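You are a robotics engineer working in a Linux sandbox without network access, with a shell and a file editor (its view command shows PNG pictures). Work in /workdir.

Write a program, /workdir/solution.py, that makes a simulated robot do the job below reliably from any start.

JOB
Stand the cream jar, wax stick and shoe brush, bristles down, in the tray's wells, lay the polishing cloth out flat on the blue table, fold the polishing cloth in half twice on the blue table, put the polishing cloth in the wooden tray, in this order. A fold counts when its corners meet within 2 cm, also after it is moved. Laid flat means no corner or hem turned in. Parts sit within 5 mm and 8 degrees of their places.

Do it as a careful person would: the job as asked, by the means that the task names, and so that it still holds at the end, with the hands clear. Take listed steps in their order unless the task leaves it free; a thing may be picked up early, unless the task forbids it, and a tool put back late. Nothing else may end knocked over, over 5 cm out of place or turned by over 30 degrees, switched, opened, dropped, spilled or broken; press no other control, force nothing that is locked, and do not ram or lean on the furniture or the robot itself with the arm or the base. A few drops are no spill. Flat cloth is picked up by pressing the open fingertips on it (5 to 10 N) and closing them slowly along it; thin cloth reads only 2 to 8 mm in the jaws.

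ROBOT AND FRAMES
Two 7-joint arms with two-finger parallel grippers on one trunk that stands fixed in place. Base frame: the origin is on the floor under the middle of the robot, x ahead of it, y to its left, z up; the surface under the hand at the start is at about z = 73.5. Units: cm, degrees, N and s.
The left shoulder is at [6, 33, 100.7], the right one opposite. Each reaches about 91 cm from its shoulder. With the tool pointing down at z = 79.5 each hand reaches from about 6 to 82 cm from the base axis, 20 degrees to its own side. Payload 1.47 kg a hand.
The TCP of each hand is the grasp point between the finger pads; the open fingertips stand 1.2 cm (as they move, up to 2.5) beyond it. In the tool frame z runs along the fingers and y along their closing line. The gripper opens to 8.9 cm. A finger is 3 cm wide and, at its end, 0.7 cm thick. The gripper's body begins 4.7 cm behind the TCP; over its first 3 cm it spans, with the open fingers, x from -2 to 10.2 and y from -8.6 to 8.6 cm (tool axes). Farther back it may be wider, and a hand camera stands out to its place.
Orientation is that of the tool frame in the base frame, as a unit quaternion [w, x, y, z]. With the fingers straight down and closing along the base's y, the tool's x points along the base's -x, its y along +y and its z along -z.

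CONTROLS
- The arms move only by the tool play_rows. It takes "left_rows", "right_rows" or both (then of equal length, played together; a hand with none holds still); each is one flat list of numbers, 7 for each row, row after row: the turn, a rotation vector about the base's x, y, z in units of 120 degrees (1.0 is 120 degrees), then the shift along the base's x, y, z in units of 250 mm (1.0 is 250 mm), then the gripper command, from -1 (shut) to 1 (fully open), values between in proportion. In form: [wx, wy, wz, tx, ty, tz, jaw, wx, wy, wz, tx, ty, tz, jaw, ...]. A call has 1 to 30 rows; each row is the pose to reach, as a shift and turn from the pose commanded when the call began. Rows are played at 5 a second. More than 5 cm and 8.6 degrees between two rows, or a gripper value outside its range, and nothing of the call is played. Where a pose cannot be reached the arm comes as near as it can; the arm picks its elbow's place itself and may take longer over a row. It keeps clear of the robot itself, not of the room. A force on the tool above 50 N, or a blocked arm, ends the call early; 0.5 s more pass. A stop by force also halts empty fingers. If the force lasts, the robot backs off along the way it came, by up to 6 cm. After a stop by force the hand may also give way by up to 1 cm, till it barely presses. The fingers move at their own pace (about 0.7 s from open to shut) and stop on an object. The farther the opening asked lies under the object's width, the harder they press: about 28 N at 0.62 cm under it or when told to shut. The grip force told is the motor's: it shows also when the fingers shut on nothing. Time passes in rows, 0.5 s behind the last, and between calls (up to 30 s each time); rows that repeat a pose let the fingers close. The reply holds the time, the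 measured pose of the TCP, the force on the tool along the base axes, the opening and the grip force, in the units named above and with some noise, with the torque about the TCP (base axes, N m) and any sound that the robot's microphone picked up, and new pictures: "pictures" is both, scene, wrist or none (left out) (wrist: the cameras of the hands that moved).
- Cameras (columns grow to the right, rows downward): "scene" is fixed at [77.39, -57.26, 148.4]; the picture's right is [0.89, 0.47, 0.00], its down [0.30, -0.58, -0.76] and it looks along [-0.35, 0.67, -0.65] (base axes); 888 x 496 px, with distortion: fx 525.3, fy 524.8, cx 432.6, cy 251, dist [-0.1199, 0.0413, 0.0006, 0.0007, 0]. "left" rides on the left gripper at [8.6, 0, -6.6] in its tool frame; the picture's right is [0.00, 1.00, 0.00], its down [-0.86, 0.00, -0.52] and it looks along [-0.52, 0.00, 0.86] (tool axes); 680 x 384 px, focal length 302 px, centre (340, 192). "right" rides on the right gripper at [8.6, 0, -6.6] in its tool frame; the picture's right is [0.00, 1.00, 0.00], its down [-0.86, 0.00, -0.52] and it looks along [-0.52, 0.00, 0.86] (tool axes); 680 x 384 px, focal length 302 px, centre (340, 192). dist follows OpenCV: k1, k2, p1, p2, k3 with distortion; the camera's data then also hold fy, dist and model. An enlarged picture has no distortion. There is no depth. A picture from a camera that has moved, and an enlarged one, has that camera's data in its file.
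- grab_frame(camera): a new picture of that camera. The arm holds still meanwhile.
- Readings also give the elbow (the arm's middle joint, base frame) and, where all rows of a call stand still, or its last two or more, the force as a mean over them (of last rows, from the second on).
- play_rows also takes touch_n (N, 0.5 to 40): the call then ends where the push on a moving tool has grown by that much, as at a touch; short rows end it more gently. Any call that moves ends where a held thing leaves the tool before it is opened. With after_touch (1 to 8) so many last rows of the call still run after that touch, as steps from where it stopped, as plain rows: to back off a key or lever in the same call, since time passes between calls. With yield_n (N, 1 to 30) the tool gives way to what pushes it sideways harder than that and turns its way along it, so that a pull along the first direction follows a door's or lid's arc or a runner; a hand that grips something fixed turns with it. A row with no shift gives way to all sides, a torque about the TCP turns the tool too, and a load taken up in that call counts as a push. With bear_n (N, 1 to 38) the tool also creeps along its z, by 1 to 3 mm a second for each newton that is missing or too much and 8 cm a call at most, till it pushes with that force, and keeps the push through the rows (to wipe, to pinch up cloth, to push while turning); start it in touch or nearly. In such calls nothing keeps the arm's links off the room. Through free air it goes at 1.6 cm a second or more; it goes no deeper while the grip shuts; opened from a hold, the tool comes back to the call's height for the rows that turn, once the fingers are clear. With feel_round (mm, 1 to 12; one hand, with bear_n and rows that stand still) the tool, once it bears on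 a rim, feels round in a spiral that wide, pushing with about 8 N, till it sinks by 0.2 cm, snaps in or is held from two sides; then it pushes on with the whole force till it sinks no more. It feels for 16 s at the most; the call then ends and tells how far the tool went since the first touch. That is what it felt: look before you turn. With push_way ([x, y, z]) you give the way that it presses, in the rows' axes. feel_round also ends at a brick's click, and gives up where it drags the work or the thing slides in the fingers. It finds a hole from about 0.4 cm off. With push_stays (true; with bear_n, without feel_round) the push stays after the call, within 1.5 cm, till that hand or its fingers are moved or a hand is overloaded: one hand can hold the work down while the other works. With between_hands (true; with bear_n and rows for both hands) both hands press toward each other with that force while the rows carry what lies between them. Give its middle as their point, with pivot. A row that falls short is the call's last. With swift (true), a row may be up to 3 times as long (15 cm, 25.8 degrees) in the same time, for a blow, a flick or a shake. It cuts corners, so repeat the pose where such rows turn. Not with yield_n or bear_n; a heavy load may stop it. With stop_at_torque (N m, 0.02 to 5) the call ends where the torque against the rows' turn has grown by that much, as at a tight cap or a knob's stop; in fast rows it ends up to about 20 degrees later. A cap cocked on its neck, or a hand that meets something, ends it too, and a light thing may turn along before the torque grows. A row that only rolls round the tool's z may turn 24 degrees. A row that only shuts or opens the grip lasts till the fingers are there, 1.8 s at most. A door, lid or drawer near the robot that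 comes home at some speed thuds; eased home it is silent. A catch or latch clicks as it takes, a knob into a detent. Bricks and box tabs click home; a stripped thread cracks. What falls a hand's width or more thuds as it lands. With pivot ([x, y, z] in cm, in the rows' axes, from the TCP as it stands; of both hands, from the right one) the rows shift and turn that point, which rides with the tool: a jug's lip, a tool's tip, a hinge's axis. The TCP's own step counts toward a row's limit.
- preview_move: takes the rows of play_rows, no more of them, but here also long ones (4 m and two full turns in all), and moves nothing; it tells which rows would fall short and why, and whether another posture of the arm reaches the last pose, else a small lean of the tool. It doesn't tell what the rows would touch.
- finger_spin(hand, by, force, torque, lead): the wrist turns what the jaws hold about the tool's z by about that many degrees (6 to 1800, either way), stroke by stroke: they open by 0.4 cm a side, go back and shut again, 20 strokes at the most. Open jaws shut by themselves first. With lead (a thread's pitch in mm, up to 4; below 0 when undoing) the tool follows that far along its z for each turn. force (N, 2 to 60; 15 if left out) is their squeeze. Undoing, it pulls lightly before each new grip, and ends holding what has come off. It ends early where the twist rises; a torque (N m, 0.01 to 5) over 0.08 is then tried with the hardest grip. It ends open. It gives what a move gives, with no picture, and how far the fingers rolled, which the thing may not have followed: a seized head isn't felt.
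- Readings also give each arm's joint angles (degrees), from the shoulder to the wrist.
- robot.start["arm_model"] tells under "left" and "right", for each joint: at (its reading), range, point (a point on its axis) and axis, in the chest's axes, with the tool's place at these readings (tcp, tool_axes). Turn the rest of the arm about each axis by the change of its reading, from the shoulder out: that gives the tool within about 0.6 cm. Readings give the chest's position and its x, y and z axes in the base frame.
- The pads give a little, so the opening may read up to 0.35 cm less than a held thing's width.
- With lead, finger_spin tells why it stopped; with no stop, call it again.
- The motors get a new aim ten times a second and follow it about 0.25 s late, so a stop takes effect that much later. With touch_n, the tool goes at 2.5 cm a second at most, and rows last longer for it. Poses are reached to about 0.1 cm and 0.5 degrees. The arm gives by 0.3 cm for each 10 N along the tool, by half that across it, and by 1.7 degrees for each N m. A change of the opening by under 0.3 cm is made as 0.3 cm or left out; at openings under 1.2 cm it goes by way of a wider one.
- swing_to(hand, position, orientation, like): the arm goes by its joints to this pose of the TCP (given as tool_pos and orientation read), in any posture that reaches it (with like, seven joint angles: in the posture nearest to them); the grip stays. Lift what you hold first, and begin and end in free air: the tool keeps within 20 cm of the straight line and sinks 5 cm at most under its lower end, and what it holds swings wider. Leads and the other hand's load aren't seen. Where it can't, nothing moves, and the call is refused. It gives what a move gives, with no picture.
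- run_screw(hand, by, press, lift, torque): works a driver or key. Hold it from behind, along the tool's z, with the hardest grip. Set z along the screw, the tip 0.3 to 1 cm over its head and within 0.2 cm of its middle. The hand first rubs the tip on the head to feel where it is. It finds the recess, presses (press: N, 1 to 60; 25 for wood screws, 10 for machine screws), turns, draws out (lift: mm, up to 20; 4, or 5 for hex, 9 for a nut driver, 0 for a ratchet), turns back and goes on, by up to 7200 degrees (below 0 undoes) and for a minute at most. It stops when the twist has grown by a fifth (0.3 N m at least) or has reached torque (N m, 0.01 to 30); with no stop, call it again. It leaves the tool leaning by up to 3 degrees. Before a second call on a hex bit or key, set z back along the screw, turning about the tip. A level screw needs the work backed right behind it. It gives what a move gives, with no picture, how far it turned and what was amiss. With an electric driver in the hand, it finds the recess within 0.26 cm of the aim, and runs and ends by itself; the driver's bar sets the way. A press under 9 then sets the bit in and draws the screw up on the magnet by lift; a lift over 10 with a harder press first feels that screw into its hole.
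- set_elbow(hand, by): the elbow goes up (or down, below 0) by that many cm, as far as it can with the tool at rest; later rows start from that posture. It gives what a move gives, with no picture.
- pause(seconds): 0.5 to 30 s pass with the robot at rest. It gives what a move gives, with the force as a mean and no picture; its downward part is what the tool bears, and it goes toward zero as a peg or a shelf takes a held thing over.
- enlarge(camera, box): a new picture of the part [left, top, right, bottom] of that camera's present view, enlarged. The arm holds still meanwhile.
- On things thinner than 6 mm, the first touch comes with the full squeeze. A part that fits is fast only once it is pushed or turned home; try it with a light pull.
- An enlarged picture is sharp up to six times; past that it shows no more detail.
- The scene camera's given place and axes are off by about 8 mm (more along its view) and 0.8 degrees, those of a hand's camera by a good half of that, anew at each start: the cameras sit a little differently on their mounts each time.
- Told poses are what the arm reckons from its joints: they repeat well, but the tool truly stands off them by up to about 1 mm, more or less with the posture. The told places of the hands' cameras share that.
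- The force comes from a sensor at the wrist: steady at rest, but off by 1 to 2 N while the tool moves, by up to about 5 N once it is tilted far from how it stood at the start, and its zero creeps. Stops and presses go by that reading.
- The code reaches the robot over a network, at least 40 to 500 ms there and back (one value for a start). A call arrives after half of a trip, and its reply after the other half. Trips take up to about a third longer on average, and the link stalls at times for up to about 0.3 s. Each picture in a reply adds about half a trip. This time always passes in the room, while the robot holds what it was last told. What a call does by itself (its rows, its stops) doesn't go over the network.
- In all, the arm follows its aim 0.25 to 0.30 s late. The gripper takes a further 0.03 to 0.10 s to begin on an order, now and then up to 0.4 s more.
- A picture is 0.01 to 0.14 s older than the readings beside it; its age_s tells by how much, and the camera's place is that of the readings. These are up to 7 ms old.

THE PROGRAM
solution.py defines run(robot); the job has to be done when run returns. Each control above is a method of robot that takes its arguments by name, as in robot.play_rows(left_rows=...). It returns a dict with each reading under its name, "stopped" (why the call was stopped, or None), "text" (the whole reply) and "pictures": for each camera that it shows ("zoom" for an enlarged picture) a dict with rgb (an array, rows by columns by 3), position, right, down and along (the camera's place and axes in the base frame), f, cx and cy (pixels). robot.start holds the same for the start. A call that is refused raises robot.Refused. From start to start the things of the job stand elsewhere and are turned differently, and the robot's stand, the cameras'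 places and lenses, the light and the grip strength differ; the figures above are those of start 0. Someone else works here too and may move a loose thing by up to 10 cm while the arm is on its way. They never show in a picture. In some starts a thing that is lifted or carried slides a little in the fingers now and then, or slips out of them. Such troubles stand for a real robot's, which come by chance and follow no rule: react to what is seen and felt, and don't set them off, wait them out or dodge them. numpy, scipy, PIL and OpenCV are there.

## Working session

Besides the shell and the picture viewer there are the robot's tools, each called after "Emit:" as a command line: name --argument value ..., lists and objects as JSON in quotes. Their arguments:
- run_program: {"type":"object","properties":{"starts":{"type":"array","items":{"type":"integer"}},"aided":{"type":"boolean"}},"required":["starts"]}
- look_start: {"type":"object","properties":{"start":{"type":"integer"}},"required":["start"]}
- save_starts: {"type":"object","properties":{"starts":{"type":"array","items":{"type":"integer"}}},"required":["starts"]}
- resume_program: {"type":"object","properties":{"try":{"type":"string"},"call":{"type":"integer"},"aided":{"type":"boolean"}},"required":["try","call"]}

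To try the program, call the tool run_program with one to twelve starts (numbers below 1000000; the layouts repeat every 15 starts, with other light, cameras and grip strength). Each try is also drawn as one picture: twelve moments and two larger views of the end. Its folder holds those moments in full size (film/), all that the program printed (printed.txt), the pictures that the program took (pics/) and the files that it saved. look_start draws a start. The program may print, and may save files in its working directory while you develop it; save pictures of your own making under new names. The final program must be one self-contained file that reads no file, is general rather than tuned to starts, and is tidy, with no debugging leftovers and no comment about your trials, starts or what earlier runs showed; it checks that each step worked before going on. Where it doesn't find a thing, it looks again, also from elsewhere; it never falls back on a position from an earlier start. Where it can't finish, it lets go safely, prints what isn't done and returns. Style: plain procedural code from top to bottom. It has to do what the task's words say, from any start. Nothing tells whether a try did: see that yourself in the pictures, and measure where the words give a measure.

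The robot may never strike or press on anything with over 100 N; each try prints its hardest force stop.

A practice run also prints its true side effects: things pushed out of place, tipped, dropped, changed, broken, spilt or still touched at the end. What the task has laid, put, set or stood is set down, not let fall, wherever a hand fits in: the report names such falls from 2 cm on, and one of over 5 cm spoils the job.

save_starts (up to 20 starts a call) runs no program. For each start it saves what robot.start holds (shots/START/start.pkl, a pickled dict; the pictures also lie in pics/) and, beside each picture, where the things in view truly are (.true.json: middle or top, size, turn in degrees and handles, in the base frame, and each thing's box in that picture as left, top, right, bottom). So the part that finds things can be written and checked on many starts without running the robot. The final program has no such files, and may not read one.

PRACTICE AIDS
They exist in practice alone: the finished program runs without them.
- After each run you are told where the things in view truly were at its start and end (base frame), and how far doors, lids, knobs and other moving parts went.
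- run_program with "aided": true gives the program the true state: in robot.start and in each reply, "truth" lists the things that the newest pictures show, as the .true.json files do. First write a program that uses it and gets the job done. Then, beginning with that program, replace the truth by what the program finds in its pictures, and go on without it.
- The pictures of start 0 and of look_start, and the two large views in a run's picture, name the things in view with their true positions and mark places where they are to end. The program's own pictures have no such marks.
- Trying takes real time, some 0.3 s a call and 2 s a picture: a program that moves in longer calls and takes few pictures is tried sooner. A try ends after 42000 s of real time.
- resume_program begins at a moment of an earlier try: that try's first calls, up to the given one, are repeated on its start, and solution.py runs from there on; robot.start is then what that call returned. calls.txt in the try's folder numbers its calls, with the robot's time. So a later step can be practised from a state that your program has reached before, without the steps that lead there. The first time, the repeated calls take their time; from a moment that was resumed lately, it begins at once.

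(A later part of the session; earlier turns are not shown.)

```bash
cd /workdir && cat src/d_cloth.py src/e_spread.py
```

```text
# ---------------------------------------------------------------- seeing the cloth

def tray_mask(picture):
    corners = rectangle((0, 0), np.array(TRAY_SIZE) + 1.0)
    return hull_mask(picture, np.vstack([on_tray(corners, 0.0), on_tray(corners, 6.5)]))


def cloth_outline(pictures, height=0.2):
    """The outline of the cloth on the table, anticlockwise, with a point every 0.2 cm; or None."""
    grid = map_points(S["table"][0] - 4, S["table"][1] + 4, 0.1, height)
    inside, seen = True, False
    for picture in pictures:
        pixels = project(picture, grid)
        shown = sample(picture["clear"], pixels) > 0.99
        plain = over_table(grid, -1.5) & (sample(tray_mask(picture), pixels) < 0.01)
        yellow = sample(colours(picture)["cloth"], pixels) + over_bay(grid, -0.8) * sample(picture["glaring"], pixels)
        cloth = np.where(plain, sample(picture["not blue"], pixels), yellow)
        inside = inside & (~shown | (cloth > 0.5))
        seen = seen | shown
    mask = cv2.morphologyEx((inside & seen).astype(np.uint8), cv2.MORPH_OPEN, np.ones((3, 3), np.uint8))
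    mask = cv2.morphologyEx(mask, cv2.MORPH_CLOSE, cv2.getStructuringElement(cv2.MORPH_ELLIPSE, (13, 13)))
    contours = cv2.findContours(mask, cv2.RETR_EXTERNAL, cv2.CHAIN_APPROX_NONE)[0]
    contour = max(contours, key=cv2.contourArea, default=None)
    if contour is None or cv2.contourArea(contour) < 3000:
        return None
    points = ndimage.gaussian_filter1d(grid[contour[:, 0, 1], contour[:, 0, 0], :2], 1.5, axis=0, mode="wrap")
    points = points if area(points) > 0 else points[::-1]
    run = np.append(0, np.cumsum(length(np.roll(points, -1, 0) - points)))
    return np.stack([np.interp(np.arange(0, run[-1], 0.2), run[:-1], own, period=run[-1]) for own in points.T], 1)


def cross(a, b):
    return a[..., 0] * b[..., 1] - a[..., 1] * b[..., 0]


def area(polygon):
    return cross(polygon, np.roll(polygon, -1, 0)).sum() / 2


def straight_run(points):
    """How far these outline points go on nearly straight, in cm."""
    for count in range(10, min(len(points), 170), 3):
        aside = cross(points[3:count] - points[3], unit(points[count] - points[3]))
        if np.abs(aside).max() > 0.15 + 0.008 * count:
            break
    return 0.2 * count


def outline_corners(line):
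    """The outline's jutting points, each with its tip, the ways of its two legs and how like a corner it is."""
    before, after = unit(np.roll(line, 10, 0) - line), unit(np.roll(line, -10, 0) - line)
    bend = 180 - np.degrees(np.arctan2(cross(after, before), (after * before).sum(1))) % 360
    corners = []
    for index in np.flatnonzero((bend == ndimage.maximum_filter1d(bend, 17, mode="wrap")) & (bend > 30)):
        ahead = np.roll(line, -index, 0)
        sides = ahead, np.roll(ahead[::-1], 1, 0)
        legs = [unit(side[12:18].mean(0) - side[3:9].mean(0)) for side in sides]
        angle = np.degrees(np.arctan2(cross(*legs), legs[0] @ legs[1])) % 360
        starts = [side[3:9].mean(0) for side in sides]
        tip = starts[0] + legs[0] * cross(starts[1] - starts[0], legs[1]) / max(cross(*legs), 0.2)
        runs = [straight_run(side) for side in sides]
        likeness = (np.exp(-((angle - 88) / 22) ** 2) * np.exp(-(length(tip - line[index]) / 0.7) ** 2)
                    * np.prod(np.clip(np.array(runs) / 8, 0, 1) ** 0.5))
        corners.append({"index": index, "tip": tip if length(tip - line[index]) < 1 else line[index], "legs": legs,
                        "angle": angle, "runs": runs, "likeness": likeness})
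    return corners


def box_of(line):
    """The corners of the least rectangle round an outline, anticlockwise."""
    corners = cv2.boxPoints(cv2.minAreaRect(line.astype(np.float32))).astype(float)
    return corners if area(corners) > 0 else corners[::-1]


def square_of(line):
    """The four points where the sides of a squarish outline would meet."""
    tips = []
    for corner in box_of(line):
        ahead = np.roll(line, -np.argmin(length(line - corner)), 0)
        (a, u), (b, v) = [(side[12:27].mean(0), unit(side[35:50].mean(0) - side[12:27].mean(0)))
                          for side in (ahead, ahead[::-1])]
        tips.append(a + u * cross(b - a, v) / max(cross(u, v), 0.2))
    return np.array(tips)


def is_flat(line, slack):
    """Whether this is the outline of the whole cloth with nothing turned in, give or take the slack."""
    if area(line) < (CLOTH_SIZE - 1.1 - slack / 2) ** 2:
        return False
    tips = square_of(line)
    sides, apart = length(tips - np.roll(tips, 1, 0)), cdist(outline(tips, 0.2)[0], line)
    note('flat?', slack, area(line), sides, apart.min(0).max(), apart.min(1).max(), cdist(tips, line).min(1))  #DBG
    return sides.min() > CLOTH_SIZE - 1.8 - slack and max(apart.min(0).max(), apart.min(1).max()) < 0.85 + slack


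def stuck_corner(line):
    """The place where the cloth, otherwise flat, has the very tip of a corner tucked in; or None."""
    gaps = cdist(square_of(line), line) if is_flat(line, 1.0) else np.zeros((1, 1))
    worst = gaps[gaps.min(1).argmax()]
    return line[worst.argmin()] if worst.min() > 0.75 else None


# ---------------------------------------------------------------- handling the cloth

EMPTY, ONE_LAYER, TWO_LAYERS, WEDGED = 0.1, 0.17, 0.37, 0.9


def look_at_cloth(middle=None):
    """Pictures from both hands, looking down on the free part of the table."""
    middle = np.array([57.0, lane()] if middle is None else middle)
    views = {hand: reaching(hand, *view_pose(middle + [-5.0, SIDE[hand] * 13.0], 40.0)) for hand in HANDS}
    move({hand: [raised(hand, 12.0), views[hand]] for hand in HANDS}, step=4.8,
         widths=dict.fromkeys(HANDS, FULL_OPEN), settle=2)
    for hand in HANDS:
        unwind(hand)
    pictures = [take_picture(hand) for hand in HANDS]
    note('LOOK', cloth_truth()); S['pictures'] = pictures  #DBG
    return pictures


def see_cloth(middle=None):
    """The cloth's outline on the table or in the tray, or None."""
    pictures = look_at_cloth(middle)
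    S["edge"] = near_edge(pictures)
    line = cloth_outline(pictures)
    if line is None or over_tray(line, 2.0).any():
        pictures = look_at_cloth(S["tray"][:2] + [5.0, -3.0]) if line is None or over_bay(line.mean(0), 4.0) else pictures
        refresh_tray(pictures)
        line = cloth_outline(pictures, 1.0 if line is None or over_bay(line.mean(0)) else 0.2)
    return line
def cloth_truth():  #DBG
    t = tr('polishing cloth')  #DBG
    return (t['own_corners'], t['lies_open'], t['top_z']) if t else None  #DBG
def snap(tag):  #DBG
    S['truth'] = S['robot'].grab_frame(camera='scene').get('truth', []); note('snap', tag, cloth_truth(), *[(tcp(h), opening(h)) for h in HANDS])  #DBG
def dump(tag, **k):  #DBG
    pickle.dump({'S': {k: v for k, v in S.items() if k not in ('robot', 'now', 'pictures')}, **{a: [{x: y for x, y in p.items() if x in ('hand', 'width', 'rgb', 'f', 'centre', 'told_place', 'told_axes')} for p in b] if a == 'pictures' else b for a, b in k.items()}}, open('d%03d_%s.pkl' % (S['calls'], tag), 'wb'))  #DBG


def has_moved(line, picture):
    """Whether this picture shows bare table where the cloth's rim should be."""
    rim = line + unit(np.roll(line, -5, 0) - np.roll(line, 5, 0))[:, ::-1] * [-0.8, 0.8]
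    pixels = project(picture, np.c_[rim, np.full(len(rim), S["z"] + 0.2)])
    bare = sample(colours(picture)["blue"], pixels).sum() / max(sample(picture["clear"], pixels).sum(), 30)
    note('bare', bare)  #DBG
    return bare > 0.2


def pinch_pose(spot, heading, pitch=0.0, width=PINCH_WIDTH):
    """The pose at which the fingertips rest on the table at this spot."""
    lean = pitch * way(heading)
    axes = tool_axes(heading, lean)
    return pose(at_height(spot, 0.0) - tip_length(width) * axes[:, 2] + 1.2 * np.sign(pitch) * axes[:, 0], heading, lean)


def pinch_options(line, corner):
    """For each hand the poses that pinch the cloth near an outline's corner, each with its cost."""
    cell, options = 0.1, {hand: [] for hand in HANDS}
    mask = cv2.fillPoly(np.zeros((200, 200), np.uint8), [np.int32(np.round((line - corner["tip"]) / cell)) + 100], 1)
    depth = cell * ndimage.distance_transform_edt(mask)
    offsets = np.mgrid[-6.4:6.5:0.2, -6.4:6.5:0.2].reshape(2, -1).T
    offsets = offsets[over_table(corner["tip"] + offsets, -2.5)]
    for heading in angle_of(corner["legs"][0]) + np.arange(0, 360, 15):
        tips = rectangle((0, 0), (1.8, PINCH_WIDTH + 1.2)) @ about(UP, heading)[:2, :2].T
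        fitting = offsets[sample(depth, (offsets[:, None] + tips) / cell + 100).min(1) >= 0.6]
        for hand in HANDS if len(fitting) else ():
            offset, own = fitting[np.argmin(length(fitting))], nearest_turn(heading, outward(hand, corner["tip"]))
            for pitch in sorted(range(-25, 26, 5), key=abs):
                hand_pose = pinch_pose(corner["tip"] + offset, own, pitch)
                cost = strain(hand, hand_pose) + abs(pitch) / 8 + length(offset) / 2
                if cost < np.inf and clearance(hand_points(hand_pose), None) > 0.4:
                    options[hand].append((cost, hand_pose))
                    break
    return options


def rub(pushes, widths):
    """Open or shut the fingertips slowly, pressed down so far; a hand that slides keeps one of them at rest."""
    rows = {}
    for hand, push in pushes.items():
        start, slide, (_, y, z) = opening(hand), S["pinched"][hand][1], axes_now(hand).T
        rows[hand] = [[0, 0, 0, *(slide * (w - start) / 2 * y - (tip_length(w) - tip_length(start)) * z - push * UP) / 25,
                       jaw_command(w)] for w in [widths[0], *widths, widths[-1], widths[-1]]]
    S["width"].update(dict.fromkeys(pushes, widths[-1]))
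    play(rows)


def hover_over(hand, grasp):
    return reaching(hand, *shifted(grasp, 7.0 * UP), spare=0.3)


def hover(grasps, line, width):
    """Bring the open hands over these grasps; tells whether the cloth is still where it was seen."""
    travel({hand: hover_over(hand, own) for hand, own in grasps.items()}, dict.fromkeys(grasps, width), height=10.0)
    return not has_moved(line, take_picture(next(iter(grasps))))


def come_down(grasps):
    """Lower the hands to these grasps, each till its fingertips touch."""
    move({hand: [shifted(own, 1.4 * UP)] for hand, own in grasps.items()}, step=0.5, settle=0, touch_n=6.0)
    for hand, own in grasps.items():
        go(hand, shifted(own, -0.5 * UP), step=0.25, settle=0, touch_n=3.0)
    note('touched', *[(tcp(h) - grasps[h][0], force(h)[2]) for h in grasps])  #DBG


def pinch(grasps, push, slides):
    """Press the open fingertips on the cloth, close them and lift a little."""
    S["width"].update(dict.fromkeys(grasps, PINCH_WIDTH))
    come_down(grasps)
    S["pinched"].update({hand: (PINCH_WIDTH, slide) for hand, slide in zip(grasps, slides)})
    rub(dict.fromkeys(grasps, push), np.linspace(PINCH_WIDTH, 0.0, 8))
    note('closed', *[(opening(h), S['now'][h + '_grip_force'], force(h)[2]) for h in grasps])  #DBG
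    move({hand: [shifted(pose_now(hand), 1.5 * UP)] for hand in grasps}, step=0.75, settle=2)
    note('lifted', *[(h, opening(h), S['now'][h + '_grip_force']) for h in grasps])  #DBG


def pinch_rim(grasps, line):
    """Pinch the cloth near its rim, with the inner fingers at rest; gives the hands that then hold it."""
    holding = []
    for attempt in range(3):
        inward = {hand: unit(line.mean(0) - own[0][:2]) for hand, own in grasps.items() if hand not in holding}
        pinch({hand: shifted(grasps[hand], 0.5 * attempt * np.append(own, 0.0)) for hand, own in inward.items()},
              0.42, [np.clip(1.5 * own @ way(grasps[hand][1] + 90), -1, 1) for hand, own in inward.items()])
        holding = [hand for hand in grasps if opening(hand) >= ONE_LAYER]
        if len(holding) == len(grasps):
            break
        release([hand for hand in grasps if hand not in holding])
    return holding


def release(hands):
    """Set the pinched cloth down and rub the pinched ridge flat with the opening fingertips."""
    for hand in hands:
        touch_down(hand, tcp(hand)[2] - S["z"] - tip_length(0.0) + 0.2, push=2.5, step=0.25)
    rub(dict.fromkeys(hands, 0.12), [0.0, *np.linspace(1.0, min(S["pinched"][hands[0]][0] + 1.0, FULL_OPEN), 8)])
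    move({hand: [raised(hand, 8.0)] for hand in hands}, step=2.0, settle=0)


def tip_pose(hand, xy, height, heading, lean=(0.0, 0.0)):
    """The pose with the shut fingertips at this place, leaning outward if need be."""
    tip = at_height(xy, height)
    _, _, lean = reaching(hand, tip - tip_length(0.0) * tool_axes(heading, lean)[:, 2], heading, lean, spare=0.8)
    return pose(tip - tip_length(0.0) * tool_axes(heading, lean)[:, 2], heading, lean)


# ---------------------------------------------------------------- laying the cloth out
# A lay is a list of stations: how far the fingertips are beyond the table's near edge, how far each hand is
# to its own side of where it would be in the lane, and how high.

LAY_BY_ONE = [(12.0, -6.0, 39.0), (4.0, -11.0, 39.0), (6.0, -10.0, 34.0), (23.0, 2.0, 14.0), (37.0, 12.0, 1.5)]
LAY_OVER_EDGE = [(10.0, 0.0, 33.0), (-5.0, 0.0, 33.0), (-5.0, 0.0, 15.0), (6.0, 0.0, 9.0), (24.0, 0.0, 4.0),
                 (32.0, 0.0, 1.2)]
LAY_TOWARD = [(38.0, 0.0, 33.0), (42.0, 0.0, 31.0), (42.0, 0.0, 27.5), (27.0, 0.0, 18.5), (11.0, 0.0, 3.3),
              (5.5, 0.0, 1.2)]
HALF_OPEN = 470.0


def along_lane(stations, gap, headings):
    """The hands' paths through these stations, side by side at this gap."""
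    return {hand: [tip_pose(hand, (S["table"][0][0] + x, lane() + SIDE[hand] * (gap / 2 + aside)), height, heading)
                   for x, aside, height in stations] for hand, heading in headings.items()}


def side_by_side(grasps):
    """The gap between these grasps, and their headings once the hands have turned to stand side by side."""
    if len(grasps) == 1:
        return 0.0, {hand: float(np.clip(own[1], -60, 60)) for hand, own in grasps.items()}
    between = (grasps["left"][0] - grasps["right"][0])[:2]
    return length(between), {hand: own[1] + nearest_turn(90.0 - angle_of(between), 0.0) for hand, own in grasps.items()}


def lifted_off(grasps):
    by = [min(0.0, 60.0 - np.mean([own[0][0] for own in grasps.values()])) / 2, 0.0, 14.0]
    return {hand: reaching(hand, *shifted(own, by)) for hand, own in grasps.items()}


def hang_and_lay(hands, stations):
    """Lift the pinched cloth till it hangs free, draw it taut and lay it out through these stations."""
    grasps = {hand: pose_now(hand) for hand in hands}
    gap, headings = side_by_side(grasps)
    stopped = (move({hand: [own] for hand, own in lifted_off(grasps).items()}, step=3.0, settle=0)
               or move(along_lane(stations[:1], gap, headings), step=3.0))
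    if len(hands) == 2 and not stopped:
        move(along_lane(stations[:1], 34.0, headings), step=0.25, settle=0, touch_n=2.0)
        gap = side_by_side({hand: pose_now(hand) for hand in hands})[0] - 0.5
        note('taut', gap, opening('left'), opening('right'))  #DBG
    if stopped or move(along_lane(stations, gap, headings), step=2.5):
        put_cloth_down(hands)
    else:
        release(hands)


def put_cloth_down(hands):
    """After a carry has failed, lay the cloth down with a hand that still holds it."""
    holding = [hand for hand in hands if opening(hand) > EMPTY]
    note('put down', hands, holding)  #DBG
    if len(hands) == 2 and holding:
        set_jaws({OTHER[holding[0]]: PINCH_WIDTH})
        park(OTHER[holding[0]])
        hang_and_lay(holding[:1], LAY_BY_ONE)
    elif holding:
        release(holding)


def pinch_places(line):
    """The outline's most promising corners, and the ends of the straight edges that run from the best of them."""
    places = sorted(outline_corners(line), key=lambda corner: -corner["likeness"] + corner["angle"] / 500)[:7]
    for corner, k in product(places[:3], (0, 1)):
        index = (corner["index"] + (1 - 2 * k) * int(corner["runs"][k] / 0.2 - 10)) % len(line)
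        if corner["runs"][k] > 15 and min(length(line[index] - place["tip"]) for place in places) > 3:
            places.append({"tip": line[index], "legs": [corner["legs"][k]] * 2, "runs": [0.0, 0.0],
                           "angle": 180.0, "likeness": 0.0})
    for place in places:
        place["trust"] = 0.3 if any(length(place["tip"] - spot) < 8 for spot in S["doubtful"]) else 1.0
        place["odds"] = place["trust"] * place["likeness"]
        place["worth"] = 5 * place["odds"] + place["trust"] * np.clip((150 - place["angle"]) / 40, 0, 1.5)
        place["options"] = pinch_options(line, place)
    return places


def runs_to(corner, place):
    """Whether the outline runs straight from this corner to this place."""
    between = place["tip"] - corner["tip"]
    return any(leg @ unit(between) > 0.93 and run > 0.8 * length(between) - 1
               for leg, run in zip(corner["legs"], corner["runs"]))


def pinch_choices(line, crosswise, flip):
    """Ways to pinch and lay the cloth, or only those that flip it over, by how much they promise to open it.

    A pair of places that lies along the lane, so that the cloth gets turned, is worth so much more.
    """
    places = pinch_places(line)
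    choices = [(place["worth"] - cost - 7, {hand: own}, LAY_BY_ONE) for place, hand in product(places, HANDS)
               for cost, own in sorted(place["options"][hand], key=lambda option: option[0])[:1]]
    for a, b in product(places, places):
        between = a["tip"] - b["tip"]
        span, turn = length(between), nearest_turn(90.0 - angle_of(between), 0.0)
        beyond = cross(line.mean(0) - b["tip"], between) > 0
        if span < 13 or abs(turn) > 110 or max(a["trust"], b["trust"]) < 1 or flip and not beyond:
            continue
        side = 27.3 < span < 31.5 and max(a["angle"], b["angle"]) < 135 and (runs_to(a, b) or runs_to(b, a))
        stations = LAY_TOWARD if beyond and not flip and (side or area(line) > HALF_OPEN) else LAY_OVER_EDGE
        worth = (a["worth"] + b["worth"] + 6 * (a["odds"] * runs_to(a, b) + b["odds"] * runs_to(b, a)) * min(1.0, span / 27)
                 + 7 * side + (0.5 + 3 * side) * (not beyond) - max(0.0, span - 31) - abs(turn) / 90
                 + crosswise * abs(between[0]) / span)
        options = [sorted(((cost + (0.3 + 4 * side) * abs(way(own[1] + turn)[1]) + max(0.0, abs(own[1] + turn) - 100) / 5, own)
                           for cost, own in place["options"][hand]), key=lambda option: option[0])[:8]
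                   for hand, place in zip(HANDS, (a, b))]
        pairs = sorted(((worth - left_cost - right_cost, {"left": left, "right": right}, stations)
                        for (left_cost, left), (right_cost, right) in product(*options)), key=lambda pair: -pair[0])
        apart = (pair for pair in pairs if cdist(*map(hand_points, pair[1].values())).min() > 2.5)
        choices += islice(apart, 2)
    note('choices', *[(round(float(c[0]), 1), [(o[0][:2].round(), round(o[1])) for o in c[1].values()], c[2][0][0]) for c in sorted(choices, key=lambda choice: -choice[0])[:1]])  #DBG
    return [choice[1:] for choice in sorted(choices, key=lambda choice: -choice[0])]


def can_lay(grasps, stations):
    """Whether the arms can reach these grasps and lay the cloth from them, with the idle one out of the way."""
    lifted, laying = lifted_off(grasps), along_lane(stations, *side_by_side(grasps))
    paths = {hand: [*approach(hand, hover_over(hand, own), 10.0), own, lifted[hand], *laying[hand]]
             for hand, own in grasps.items()}
    park(*[hand for hand in HANDS if hand not in grasps])
    return reachable({hand: [kept_clear(own, PINCH_WIDTH) for own in poses] for hand, poses in paths.items()})


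def lay_anew(line, crosswise, flip=False):
    """Pinch the cloth where it promises most and lay it out; tells whether it was turned meanwhile."""
    choice = next((own for own in pinch_choices(line, crosswise, flip)[:15] if can_lay(*own)), None)
    if choice is None:
        return False
    grasps, stations = choice
    dump('spread', pictures=S['pictures'], line=line, grasps=grasps, truth=cloth_truth())  #DBG
    if not hover(grasps, line, PINCH_WIDTH):
        return False
    holding = pinch_rim(grasps, line)
    note('LAY', stations[0], holding)  #DBG
    if len(holding) == 1:
        park(OTHER[holding[0]])
    if holding:
        hang_and_lay(holding, stations if len(holding) == 2 else LAY_BY_ONE)
    S["doubtful"] = [tcp(hand)[:2] for hand in holding or grasps]
    return len(holding) < 2 or abs(unit(grasps["left"][0] - grasps["right"][0])[0]) > 0.7


def wipe_corner(line, corner):
    """Hold the cloth down with one open hand and stroke this corner outward with the other."""
    out, width = unit(corner - line.mean(0)), 2.0
    for hand, turn in product(sorted(HANDS, key=lambda own: -SIDE[own] * out[1]), (0.0, 180.0)):
        heading = nearest_turn(angle_of(out) + 90.0, SIDE[hand] * 60.0, 180.0) - SIDE[hand] * turn
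        presses = {hand: pinch_pose(corner - 4.0 * out, heading, width=width),
                   OTHER[hand]: pinch_pose(corner - 19.0 * out, -SIDE[hand] * 60.0, width=width)}
        stroke = shifted(presses[hand], np.append(9.0 * out, 0.0))
        if clearance(hand_points(stroke), None) > 0.3 and reachable(
                {own: [*approach(own, hover_over(own, press), 10.0), press, stroke if own == hand else press]
                 for own, press in presses.items()}):
            break
    else:
        return
    if hover(presses, line, width):
        come_down(presses)
        set_jaws({OTHER[hand]: width}, wait=8, bear_n=24.0, push_stays=True)
        start = shifted(pose_now(hand), -0.4 * UP)
        go(hand, start, shifted(start, np.append(9.0 * out, 0.0)), step=0.3, touch_n=20.0)
        note('wiped', force(hand), force(OTHER[hand])); snap('w')  #DBG
        move({own: [raised(own, 8.0)] for own in HANDS}, step=1.0, widths=dict.fromkeys(HANDS, PINCH_WIDTH))
        S["doubtful"] = [corner]


def spread_cloth():
    """Hang and lay the cloth till it lies flat; gives its outline, or None."""
    S["doubtful"], unturned, nearly, wipes, wiped = [], 0, 0, 0, False
    for attempt in range(30):
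        line = see_cloth(None if attempt else (66.0, lane()))
        if line is None:
            continue
        stuck = stuck_corner(line) if wipes < 3 else None
        if stuck is not None and wiped:
            S["doubtful"], wiped = [stuck], False
            lay_anew(line, 0.0, flip=True)
        elif stuck is not None:
            dump('wipe', pictures=S['pictures'], line=line, truth=cloth_truth())  #DBG
            wipe_corner(line, stuck)
            wipes, wiped = wipes + 1, True
        elif is_flat(line, 0.15 * max(0, nearly + wipes - 2)):
            dump('flat', pictures=S['pictures'], line=line, truth=cloth_truth())  #DBG
            return line
        else:
            nearly += is_flat(line, 1.0)
            turned = lay_anew(line, 3.0 * unturned)
            unturned = 0 if turned or area(line) < HALF_OPEN else unturned + 1
    return None
```

```bash
cd /workdir && cat src/b_vision.py
```

```text
# ---------------------------------------------------------------- cameras

def take_picture(hand):
    """A picture from a hand's camera, with what is needed to measure in it."""
    reply = S["robot"].grab_frame(camera=hand)
    S['calls'] = S.get('calls', 0) + 1; S['truth'] = reply.get('truth', [])  #DBG
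    return prepare(reply["pictures"][hand], hand, opening(hand))


def prepare(raw, hand, width):
    rgb = np.ascontiguousarray(raw["rgb"])
    picture = {"hand": hand, "width": width, "rgb": rgb, "f": raw["f"],
               "centre": np.array([raw["cx"], raw["cy"]]) - 0.5,
               "told_place": np.array(raw["position"], float),
               "told_axes": np.array([raw["right"], raw["down"], raw["along"]], float)}
    picture["log"] = np.log(cv2.GaussianBlur(rgb.astype(np.float32), (0, 0), 0.8) + 12)
    picture["clear"] = ~finger_mask(picture)
    picture['n'] = S.get('calls', 0)  #DBG
    return picture


def camera_of(picture, mount=None):
    """The camera's place and axes, corrected for how it sits on its mount."""
    mount = S["mount"][picture["hand"]] if mount is None else mount
    turn = Rotation.from_rotvec(np.radians(mount[3:])).as_matrix()
    return picture["told_place"] + mount[:3] @ picture["told_axes"], turn @ picture["told_axes"]


def project(picture, points, mount=None):
    place, axes = camera_of(picture, mount)
    seen = (np.asarray(points) - place) @ axes.T
    return seen[..., :2] / np.maximum(seen[..., 2:], 0.1) * picture["f"] + picture["centre"]


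def on_level(picture, pixels, height):
    """Where the rays through these pixels meet the level at this height over the table."""
    place, axes = camera_of(picture)
    flat = (np.asarray(pixels, float) - picture["centre"]) / picture["f"]
    rays = flat @ axes[:2] + axes[2]
    return place + rays * (S["z"] + height - place[2]) / np.minimum(rays[..., 2:], -0.05)


def sample(image, pixels):
    """The image's values at these pixels; zero outside it."""
    grid = np.asarray(pixels, np.float32).reshape(-1, pixels.shape[-2], 2)
    values = cv2.remap(np.asarray(image, np.float32), grid, None, cv2.INTER_LINEAR)
    return values.reshape(pixels.shape[:-1] + image.shape[2:])


def hull_mask(picture, points, grow=0):
    mask = np.zeros(picture["rgb"].shape[:2], np.uint8)
    pixels = np.clip(project(picture, points), -3000, 3000)
    cv2.fillConvexPoly(mask, cv2.convexHull(np.round(pixels).astype(np.int32)), 1)
    return (cv2.dilate(mask, np.ones((2 * grow + 1,) * 2, np.uint8)) if grow else mask) > 0


def finger_mask(picture):
    """The pixels that the camera's own fingers may cover."""
    right, down, along = picture["told_axes"]
    sin, cos = np.sin(np.radians(CAMERA_PITCH)), np.cos(np.radians(CAMERA_PITCH))
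    axes = np.array([-cos * down - sin * along, right, cos * along - sin * down])
    half, tip = picture["width"] / 2, tip_length(picture["width"])
    mask = np.zeros(picture["rgb"].shape[:2], bool)
    for side in (-1, 1):
        finger = np.array([[x, side * (half + y), tip - back] for x in (-1.5, 1.45)
                           for back, thick in ((0.1, 0.6), (1.5, 1.1), (5.0, 1.9), (6.2, 2.6)) for y in (0, thick)])
        mask |= hull_mask(picture, picture["told_place"] + (finger - CAMERA_IN_TOOL) @ axes,
                          grow=4 if S["mount"][picture["hand"]].any() else 16)
    return mask


def view_pose(xy, height, heading=0.0, slant=0.0):
    """The pose whose camera looks at this spot from this height, slanting back by so much."""
    lean = (CAMERA_PITCH - slant) * way(heading)
    place = at_height(np.asarray(xy[:2]) + height * np.tan(np.radians(slant)) * way(heading), height)
    return pose(place - tool_axes(heading, lean) @ CAMERA_IN_TOOL, heading, lean)


def hues(picture):
    """Per pixel: how much redder than green, and how much greener than blue."""
    log = picture["log"]
    return log[..., 0] - log[..., 1], log[..., 1] - log[..., 2]


def measure_cast(picture):
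    """The camera's colour cast, from how the lit blue table looks in it."""
    warm, yellow = hues(picture)
    blue = picture["clear"] & (warm < -0.07) & (yellow < 0.12)
    if blue.sum() < 3000:
        return np.zeros(2)
    lit = blue & (picture["log"][..., 2] >= np.percentile(picture["log"][..., 2][blue], 60))
    return (np.array([np.median(warm[lit]), np.median(yellow[lit])]) - [-0.23, -0.12]) * [0.4, 0.9]


def colours(picture):
    """Masks of the blue table, the yellow cloth, red, wood and pale things."""
    if "blue" not in picture:
        cast = S["cast"][picture["hand"]]
        warm, yellow = (hue - part for hue, part in zip(hues(picture), cast))
        clear = picture["clear"]
        picture["blue"] = clear & (warm < -0.035) & (yellow < 0.25)
        picture["red"] = clear & (warm > 0.12) & (warm - yellow > 0.2)
        picture["cloth"] = clear & (yellow > 0.45 + 0.45 * np.maximum(warm, 0))
        picture["glaring"] = clear & (picture["log"][..., 1] > 5.35) & (warm < 0.09)
        picture["not blue"] = clear & ((yellow > 0.24) | (picture["log"][..., 0] > 5.3) & (warm + yellow > 0.03))
        rest = clear & ~picture["blue"] & ~picture["cloth"] & ~picture["red"]
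        picture["pale"] = rest & (warm < 0.13) & (yellow < 0.36) & (picture["log"][..., 1] > 4.2)
        picture["wood"] = rest & (warm > 0.04) & (yellow > 0.14)
    return picture


def find_edges(picture, points, tangents, reach):
    """Look across a model's edge for the picture's edge: its pixels, normals and strength."""
    pixels = project(picture, points)
    along = unit(project(picture, points + 0.05 * tangents) - pixels)
    normals = along[:, ::-1] * [1, -1]
    steps = np.arange(-reach - 1.0, reach + 1.01, 0.5)
    lines = pixels[:, None] + normals[:, None] * steps[:, None]
    profile = sum(sample(picture["log"], lines + k * along[:, None]) for k in (-1.5, 0, 1.5)) / 3
    slope = np.diff(np.exp(profile / 2), axis=1)
    grey = slope.mean(2, keepdims=True)
    slope = np.hypot(grey[..., 0], 1.5 * length(slope - grey))
    middles = (steps[1:] + steps[:-1]) / 2
    peaks = (slope[:, 1:-1] >= slope[:, :-2]) & (slope[:, 1:-1] >= slope[:, 2:])
    best = np.argmax(peaks * slope[:, 1:-1] * np.exp(-0.7 * (middles[1:-1] / reach) ** 2), axis=1) + 1
    before, peak, after = (slope[np.arange(len(best)), best + k] for k in (-1, 0, 1))
    offset = middles[best] + 0.25 * np.clip((after - before) / np.maximum(2 * peak - before - after, 1e-6), -1, 1)
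    seen = sample(picture["clear"], lines).min(1) > 0.99
    strength = np.clip((peak - 0.04) / 0.12, 0, 1) * peaks.any(1)
    return pixels + normals * offset[:, None], normals, np.where(seen, strength, -1.0)


# ---------------------------------------------------------------- table and tray

def outline(corners, spacing):
    """Points along a closed polygon, with its direction at each."""
    points, tangents = [], []
    for a, b in zip(corners, np.roll(corners, -1, 0)):
        count = max(1, int(round(length(b - a) / spacing)))
        points += [a + (b - a) * (i + 0.5) / count for i in range(count)]
        tangents += [unit(b - a)] * count
    return np.array(points), np.array(tangents)


def tray_rims():
    rims = [outline(rectangle((0, 0), TRAY_SIZE), 1.0), outline(rectangle(BAY_MIDDLE, (BAY_SIZE,) * 2), 1.0),
            outline(rectangle(WELLS["shoe brush"], (3.8, 8.9)), 0.5),
            outline(circle(WELLS["cream jar"], 2.37), 1.0), outline(circle(WELLS["wax stick"], 1.27, 16), 1.0)]
    return [np.pad(np.vstack(part), ((0, 0), (0, 1))) for part in zip(*rims)]


def on_tray(points, height=TRAY_HEIGHT, tray=None):
    """Base coordinates of points that are given along the tray's own axes."""
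    x, y, turn = S["tray"] if tray is None else tray
    points = np.asarray(points, float)[..., :2]
    return points @ about(UP, turn).T[:2] + [x, y, S["z"] + height]


def map_points(low, high, cell, height):
    xs, ys = np.arange(low[0], high[0], cell), np.arange(low[1], high[1], cell)
    return np.stack(np.broadcast_arrays(xs[:, None], ys[None], S["z"] + height), -1)


def search_tray(pictures):
    """The tray's rough place and turn: where its rims meet the most edges."""
    cell = 0.25
    grid = map_points((25, -55), (95, 55), cell, TRAY_HEIGHT)
    slopes, seen = 0.0, 0.0
    for picture in pictures:
        pixels = project(picture, grid)
        clear = ndimage.minimum_filter(sample(picture["clear"], pixels), 7) > 0.99
        level = cv2.GaussianBlur(sample(picture["log"][..., 0], pixels), (0, 0), 1.0)
        slope = np.stack(np.gradient(level), -1)
        slopes = slopes + slope / np.hypot(length(slope), 0.04)[..., None] * clear[..., None]
        seen = seen + clear
    slopes = slopes / np.maximum(seen, 1)[..., None]
    points, tangents = tray_rims()
    outside = np.abs(points[:, :2] / TRAY_SIZE).max(1) > 0.499
    best = (-np.inf, None)
    for turn in np.arange(-180, 180, 2.0):
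        spin = about(UP, turn)[:2, :2]
        cells = np.round(points[:, :2] @ spin.T / cell).astype(int) + 70
        normals = (tangents[:, [1, 0]] * [1, -1]) @ spin.T * np.where(outside, -1, 1)[:, None]
        kernel = np.zeros((141, 141, 2), np.float32)
        np.add.at(kernel, tuple(cells.T), normals)
        score = sum(cv2.filter2D(slopes[..., k].astype(np.float32), -1, kernel[..., k],
                                 borderType=cv2.BORDER_CONSTANT) for k in (0, 1))
        if score.max() > best[0]:
            best = (score.max(), [*grid[np.unravel_index(score.argmax(), score.shape)][:2], turn])
    note('search_tray', best[0] / len(points), np.array(best[1]))  #DBG
    return np.array(best[1])


def fit_tray(pictures, tray, calibrate=False, reaches=(6, 4, 2.5, 2)):
    """Refine the tray's place, and the cameras' mounts if asked; also tells the share that fits."""
    points, tangents = tray_rims()
    hands = sorted({picture["hand"] for picture in pictures}) if calibrate else []
    start = np.concatenate([tray, *[S["mount"][hand] for hand in hands]])
    values = start.copy()

    def misfit(trial):
        mounts = {hand: trial[3 + 6 * i:9 + 6 * i] for i, hand in enumerate(hands)}
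        rims = on_tray(points, tray=trial[:3])
        errors = [((project(picture, rims, mounts.get(picture["hand"])) - found) * normals).sum(1)
                  * np.maximum(strength, 0) for picture, (found, normals, strength) in zip(pictures, edges)]
        return np.concatenate([*errors, 0.1 * (trial[:3] - start[:3]), trial[3:]])

    for reach in reaches:
        rims, turned = on_tray(points, tray=values[:3]), tangents @ about(UP, values[2]).T
        edges = [find_edges(picture, rims, turned, reach) for picture in pictures]
        values = least_squares(misfit, values, loss="cauchy", f_scale=reach / 4, max_nfev=12).x
        S["mount"].update({hand: values[3 + 6 * i:9 + 6 * i] for i, hand in enumerate(hands)})
    strength = np.concatenate([edge[2] for edge in edges])
    fits = (np.abs(misfit(values)[:len(strength)]) < 1.0) & (strength > 0.5)
    return values[:3], fits.sum() / max((strength >= 0).sum(), 40)


def measure_table(pictures):
    """The blue table's lowest and highest x and y."""
    grid = map_points((20, -70), (105, 70), 0.4, 0.0)
    blue = np.any([sample(colours(picture)["blue"], project(picture, grid)) > 0.5 for picture in pictures], 0)
    labels, count = ndimage.label(ndimage.binary_opening(blue, iterations=2))
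    if not count:
        return None
    spots = grid[labels == np.argmax(np.bincount(labels[labels > 0]))][:, :2]
    return np.percentile(spots, [0.1, 99.9], axis=0) + [[-0.2], [0.2]]


def near_edge(pictures):
    """The x of the table's near edge, as exactly as these pictures show it."""
    x, ys = S["table"][0][0], np.arange(S["table"][0][1] + 3, S["table"][1][1] - 3, 0.5)
    for reach in (14, 3):
        points, spots = np.stack(np.broadcast_arrays(x, ys, S["z"]), -1), []
        for picture in pictures:
            found, _, strength = find_edges(picture, points, np.array([0.0, 1.0, 0.0]), reach)
            spots += list(on_level(picture, found[strength > 0.5], 0.0)[:, 0])
        x = np.median(spots) if len(spots) > 20 else x
    note('near edge', x, len(spots))  #DBG
    return x


# ---------------------------------------------------------------- finding the three things
# A thing's frame is (middle of its foot, its axes).

def rounded_block(size, radius, low, high):
    corners = rectangle((0, 0), np.array(size) - 2 * radius)
    return np.vstack([lathe((0.4 * radius, low), (radius, low + 0.6 * radius), (radius, high - radius),
                            (0.75 * radius, high - 0.3 * radius), (0.1 * radius, high))[::2] + [*corner, 0]
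                      for corner in corners])


# The convex parts of each thing, from the top down; the colour is that of the part named by "tinted".
THINGS = {
    "cream jar": {"width": 4.4, "span": 4.4, "height": 4.0, "grip": 3.1, "colour": "pale", "tinted": 0,
                  "parts": [lathe((2.25, 3.95)), lathe((2.2, 0.0), (2.25, 3.95))]},
    "wax stick": {"width": 2.2, "span": 2.2, "height": 5.8, "grip": 3.0, "colour": "red", "tinted": 1,
                  "parts": [lathe((0.93, 3.9), (0.93, 5.2), (0.58, 5.8)), lathe((1.1, 0.0), (1.1, 3.9))]},
    "shoe brush": {"width": 3.4, "span": 8.5, "height": 3.5, "grip": 2.8, "colour": "wood", "tinted": 0,
                   "parts": [rounded_block((8.5, 3.43), 0.6, 1.7, 3.5),
                             np.vstack([np.c_[rectangle((0, 0), (7.9, 2.9)), [z] * 4] for z in (0.0, 1.7)])]},
}


def placed(points, frame):
    return frame[0] + np.asarray(points) @ frame[1].T


def middle_of(name, frame):
    return placed(UP * THINGS[name]["height"] / 2, frame)


def tilt_of(frame):
    return float(np.degrees(np.arccos(np.clip(frame[1][2, 2], -1, 1))))


def tipped(name, middle, heading, tilt):
    """The frame of the thing with its middle here, tipped by so much about its x axis, which has this heading."""
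    axes = about(UP, heading) @ about((1, 0, 0), tilt)
    return middle - axes[:, 2] * THINGS[name]["height"] / 2, axes


def silhouette(picture, points, count=48):
    """Points along the outline of a convex body as this picture shows it, with directions."""
    order = cv2.convexHull(project(picture, points).astype(np.float32), returnPoints=False)[:, 0]
    corners = points[np.append(order, order[0])]
    run = np.append(0, np.cumsum(length(np.diff(project(picture, corners), axis=0))))
    marks = (np.arange(count) + 0.5) * run[-1] / count
    side = np.clip(np.searchsorted(run, marks) - 1, 0, len(order) - 1)
    share = ((marks - run[side]) / np.maximum(run[side + 1] - run[side], 1e-6))[:, None]
    return corners[side] * (1 - share) + corners[side + 1] * share, unit(corners[side + 1] - corners[side])


def appearance(name, picture, frame, hidden=0.0):
    """The thing's visible edges, as points and directions, and the pixels of each of its two parts."""
    bodies = [placed(np.maximum(part, [-9, -9, hidden]), frame) for part in THINGS[name]["parts"]]
    covered, edges, masks = np.zeros_like(picture["clear"]), [], [None, None]
    for k in (0, 1) if (picture["told_place"] - middle_of(name, frame)) @ frame[1][:, 2] > 0 else (1, 0):
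        points, tangents = silhouette(picture, bodies[k])
        edges.append(np.c_[points, tangents][sample(covered, project(picture, points)) < 0.5])
        masks[k] = hull_mask(picture, bodies[k]) & ~covered & picture["clear"]
        covered |= hull_mask(picture, bodies[k], grow=1)
    return *np.hsplit(np.vstack(edges), 2), masks


def agreement(name, picture, frame, hidden=0.0, colourless=0.15):
    """How well the picture shows the thing at this frame, by edges all round it and by colour: 0 to 1."""
    points, tangents, masks = appearance(name, picture, frame, hidden)
    middle, pixels, tinted = middle_of(name, frame), project(picture, points), masks[THINGS[name]["tinted"]]
    tolerance = max(1.4, 0.08 * picture["f"] / length(middle - picture["told_place"]))
    found, _, strength = find_edges(picture, points, tangents, tolerance + 1)
    fits = (length(found - pixels) < tolerance) & (strength > 0.4)
    sectors = np.floor(np.arctan2(*(pixels - pixels.mean(0)).T) * 4 / np.pi) % 8
    shares = sorted(fits[own].mean() for own in [(sectors == k) & (strength >= 0) for k in range(8)] if own.sum() > 1)
    if len(shares) < 3:
        return 0.0
    coloured = colours(picture)[THINGS[name]["colour"]][tinted].sum() / max(tinted.sum(), 10)
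    return (np.mean(shares) + np.mean(shares[:(len(shares) + 1) // 3])) / 2 * min(1.0, colourless + coloured / 0.5)


def fit_thing(name, pictures, frame, shifts, turns=(), slack=0.8, hidden=0.0):
    """Move a thing's frame along and about these axes till its outline fits; also tells how well."""
    shifts, turns = np.reshape(shifts, (-1, 3)), np.reshape(turns, (-1, 3))
    middle = middle_of(name, frame)

    def moved(values):
        turn = Rotation.from_rotvec(values[len(shifts):] @ turns / 4).as_matrix()
        return middle + values[:len(shifts)] @ shifts + turn @ (frame[0] - middle), turn @ frame[1]

    def misfit(values):
        trial = moved(values)
        return np.concatenate([((project(picture, placed(own, trial)) - found) * normals).sum(1)
                               * np.maximum(strength, 0)
                               for picture, own, found, normals, strength in edges] + [0.6 * values])

    values = np.zeros(len(shifts) + len(turns))
    scale = max(picture["f"] / length(middle - picture["told_place"]) for picture in pictures)
    for reach in np.maximum(np.array([1, 0.7, 0.4, 0.2, 0.1]) * slack * scale, 2.0):
        current, edges = moved(values), []
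        for picture in pictures:
            points, tangents, _ = appearance(name, picture, current, hidden)
            edges.append((picture, (points - current[0]) @ current[1], *find_edges(picture, points, tangents, reach)))
        values = least_squares(misfit, values, loss="cauchy", f_scale=reach / 4, max_nfev=6).x
    return moved(values), np.mean([agreement(name, picture, moved(values), hidden) for picture in pictures])


def fit_resting(name, pictures, frame, slacks=(0.3, 0.9), hidden=0.0):
    """Slide and turn the thing on what it rests on till its outline fits; also tells how well."""
    turns = [UP] * (name == "shoe brush" or tilt_of(frame) > 5) + [frame[1][:, 0]] * (5 < tilt_of(frame) < 75)
    return max((fit_thing(name, pictures, frame, np.eye(3)[:2], turns, slack, hidden) for slack in slacks),
               key=lambda fit: fit[1])


def over_tray(points, margin=0.0, middle=(0.0, 0.0), size=TRAY_SIZE):
    local = (np.asarray(points)[..., :2] - S["tray"][:2]) @ about(UP, S["tray"][2])[:2, :2]
    return (np.abs(local - middle) < np.array(size) / 2 + margin).all(-1)


def over_bay(points, margin=0.0):
    return over_tray(points, margin, BAY_MIDDLE, BAY_SIZE)


def over_table(points, margin=0.0):
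    xy = np.asarray(points)[..., :2]
    return ((xy > S["table"][0] - margin) & (xy < S["table"][1] + margin)).all(-1)


def ground(points):
    """The height over the table of the top on which a thing rests at these points."""
    return np.where(over_bay(points), TRAY_FLOOR, TRAY_HEIGHT * over_tray(points, 0.5))


def red_spots(picture, height):
    """Where the largest red patches over the table are, if they lie at this height."""
    _, _, stats, middles = cv2.connectedComponentsWithStats(colours(picture)["red"].astype(np.uint8))
    spots = [on_level(picture, middles[i], height) for i in np.argsort(-stats[1:, 4]) + 1 if stats[i, 4] >= 8]
    return [spot for spot in spots if over_table(spot, np.array([0, 4]))][:6]


def standing_guesses(name, picture, level):
    """Frames at which the thing may stand on a top of this level, by its colour and the outline of its own top."""
    thing, cell = THINGS[name], 0.2
    if name == "wax stick":
        return [(at_height(spot, level), np.eye(3)) for spot in red_spots(picture, level + 1.8) if ground(spot) == level]
    grid = map_points(S["table"][0] - 10, S["table"][1] + 10, cell, level + thing["height"] - 0.2)
    pixels = project(picture, grid)
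    down, across = np.gradient(cv2.GaussianBlur(sample(picture["log"], pixels), (0, 0), 0.8), axis=(0, 1))
    tensor = np.stack([(down * down).sum(-1), (down * across).sum(-1), (across * across).sum(-1)], -1)
    tensor = (tensor / (tensor[..., :1] + tensor[..., 2:] + 0.006)).astype(np.float32)
    inside = sample(colours(picture)[thing["colour"]], pixels)
    top = circle((0, 0), 2.2, 40) if name == "cream jar" else rectangle((0, 0), (8.4, 3.3))
    scores, turns = [], np.arange(0, 180, 6.0 if name == "shoe brush" else 180.0)
    for turn in turns:
        corners = top @ about(UP, turn)[:2, :2].T
        points, tangents = outline(corners, 0.3)
        rim, body = np.zeros((51, 51, 3), np.float32), np.zeros((51, 51), np.float32)
        np.add.at(rim, tuple(np.round(points / cell).astype(int).T + 25),
                  np.c_[tangents[:, 1] ** 2, -2 * tangents[:, 0] * tangents[:, 1], tangents[:, 0] ** 2])
        cv2.fillConvexPoly(body, np.round(0.8 * corners[:, ::-1] / cell).astype(np.int32) + 25, 1.0)
        edge = sum(cv2.filter2D(tensor[..., k], -1, rim[..., k]) for k in range(3)) / len(points)
        scores.append(edge * cv2.filter2D(inside, -1, body / body.sum()))
    score = np.max(scores, 0) * (over_table(grid, np.array([-1, 5])) & (ground(grid) == level))
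    peaks = np.argwhere((score == ndimage.maximum_filter(score, 15)) & (score > 0.2))
    peaks = sorted(map(tuple, peaks), key=lambda peak: -score[peak])[:3]
    return [(at_height(grid[peak], level), about(UP, turns[np.argmax([s[peak] for s in scores])])) for peak in peaks]


def fallen_guesses(name, picture):
    """Frames at which the thing may have come to rest after it slipped out of the fingers."""
    guesses = [guess for level in (0.0, TRAY_FLOOR, TRAY_HEIGHT) for guess in standing_guesses(name, picture, level)
               if length(guess[0] - on_tray(WELLS[name])) > 0.8]
    headings = range(0, 360, 30)
    if name == "cream jar":
        guesses += [tipped(name, foot + 2.2 * UP, heading, 90.0) for foot, _ in guesses for heading in headings[:6]]
        guesses += [tipped(name, on_tray(WELLS[name], 3.4), heading, 42.0) for heading in headings]
    if name == "wax stick":
        guesses += [tipped(name, at_height(spot[:2] + way(heading - 90.0), ground(spot) + 1.1), heading, 90.0)
                    for spot in red_spots(picture, 1.1)[:2] for heading in headings]
    return guesses


def rolled_as_seen(name, picture, frame):
    """The brush's frame, rolled about its length till its back is where the picture is yellower than its bristles."""
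    woody = np.clip(hues(picture)[1] - S["cast"][picture["hand"]][1] - 0.27, -0.08, 0.08) * colours(picture)["wood"]
    rolls = [fit_resting(name, [picture], tipped(name, middle_of(name, frame), angle_of(frame[1][:, 0]), tilt))[0]
             for tilt in (0, 87, -87, 180)]
    parts = [appearance(name, picture, roll)[2] for roll in rolls]
    return rolls[np.argmax([woody[back].sum() - woody[bristles].sum() for back, bristles in parts])]


def ended_as_seen(name, picture, frame):
    """The lying jar's frame, turned end for end if its yellowish label is seen where its white lid should be."""
    ends = [frame, tipped(name, middle_of(name, frame), angle_of(frame[1][:, 0]) + 180.0, 90.0)]
    band = np.array([[*2.2 * way(angle), z] for angle in range(40, 141, 5) for z in np.arange(0.7, 1.5, 0.1)])
    return max(ends, key=lambda own: sample(hues(picture)[1], project(picture, placed(band, own))).mean())


def in_view(picture, point, margin=15):
    pixel = project(picture, point)
    size = np.array(picture["clear"].shape[::-1])
    return bool((pixel > margin).all() and (pixel < size - margin).all()
                and picture["clear"][int(pixel[1]), int(pixel[0])])


def search_thing(name, pictures, least=0.25):
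    """The frame of the thing where these pictures show it best, and where it was not missed before; or None."""
    found, fallen = [], name in S["touched"]
    for picture in pictures:
        for guess in fallen_guesses(name, picture) if fallen else standing_guesses(name, picture, 0.0):
            frame, quality = fit_resting(name, [picture], guess)
            if fallen and name == "shoe brush":
                frame, quality = fit_resting(name, [picture], rolled_as_seen(name, picture, frame), [0.3])
            others = [other for other in pictures if other is not picture and in_view(other, middle_of(name, frame))]
            if others and quality > 0.3:
                quality = 0.6 * quality + 0.4 * fit_resting(name, others, frame, [0.5])[1]
            misses = sum(length(spot - frame[0]) < 2.5 for spot in S["misses"])
            found += [(frame, quality * 0.8 ** ~over_table(frame[0], 0.5) * 0.4 ** misses)] if quality > least else []
    note('search', name, *[(middle_of(name, f), round(tilt_of(f)), round(angle_of(f[1][:, 2])), round(float(q), 2)) for f, q in sorted(found, key=lambda f: -f[1])[:4]])  #DBG
    return max(found, key=lambda fit: fit[1], default=[None])[0]
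```

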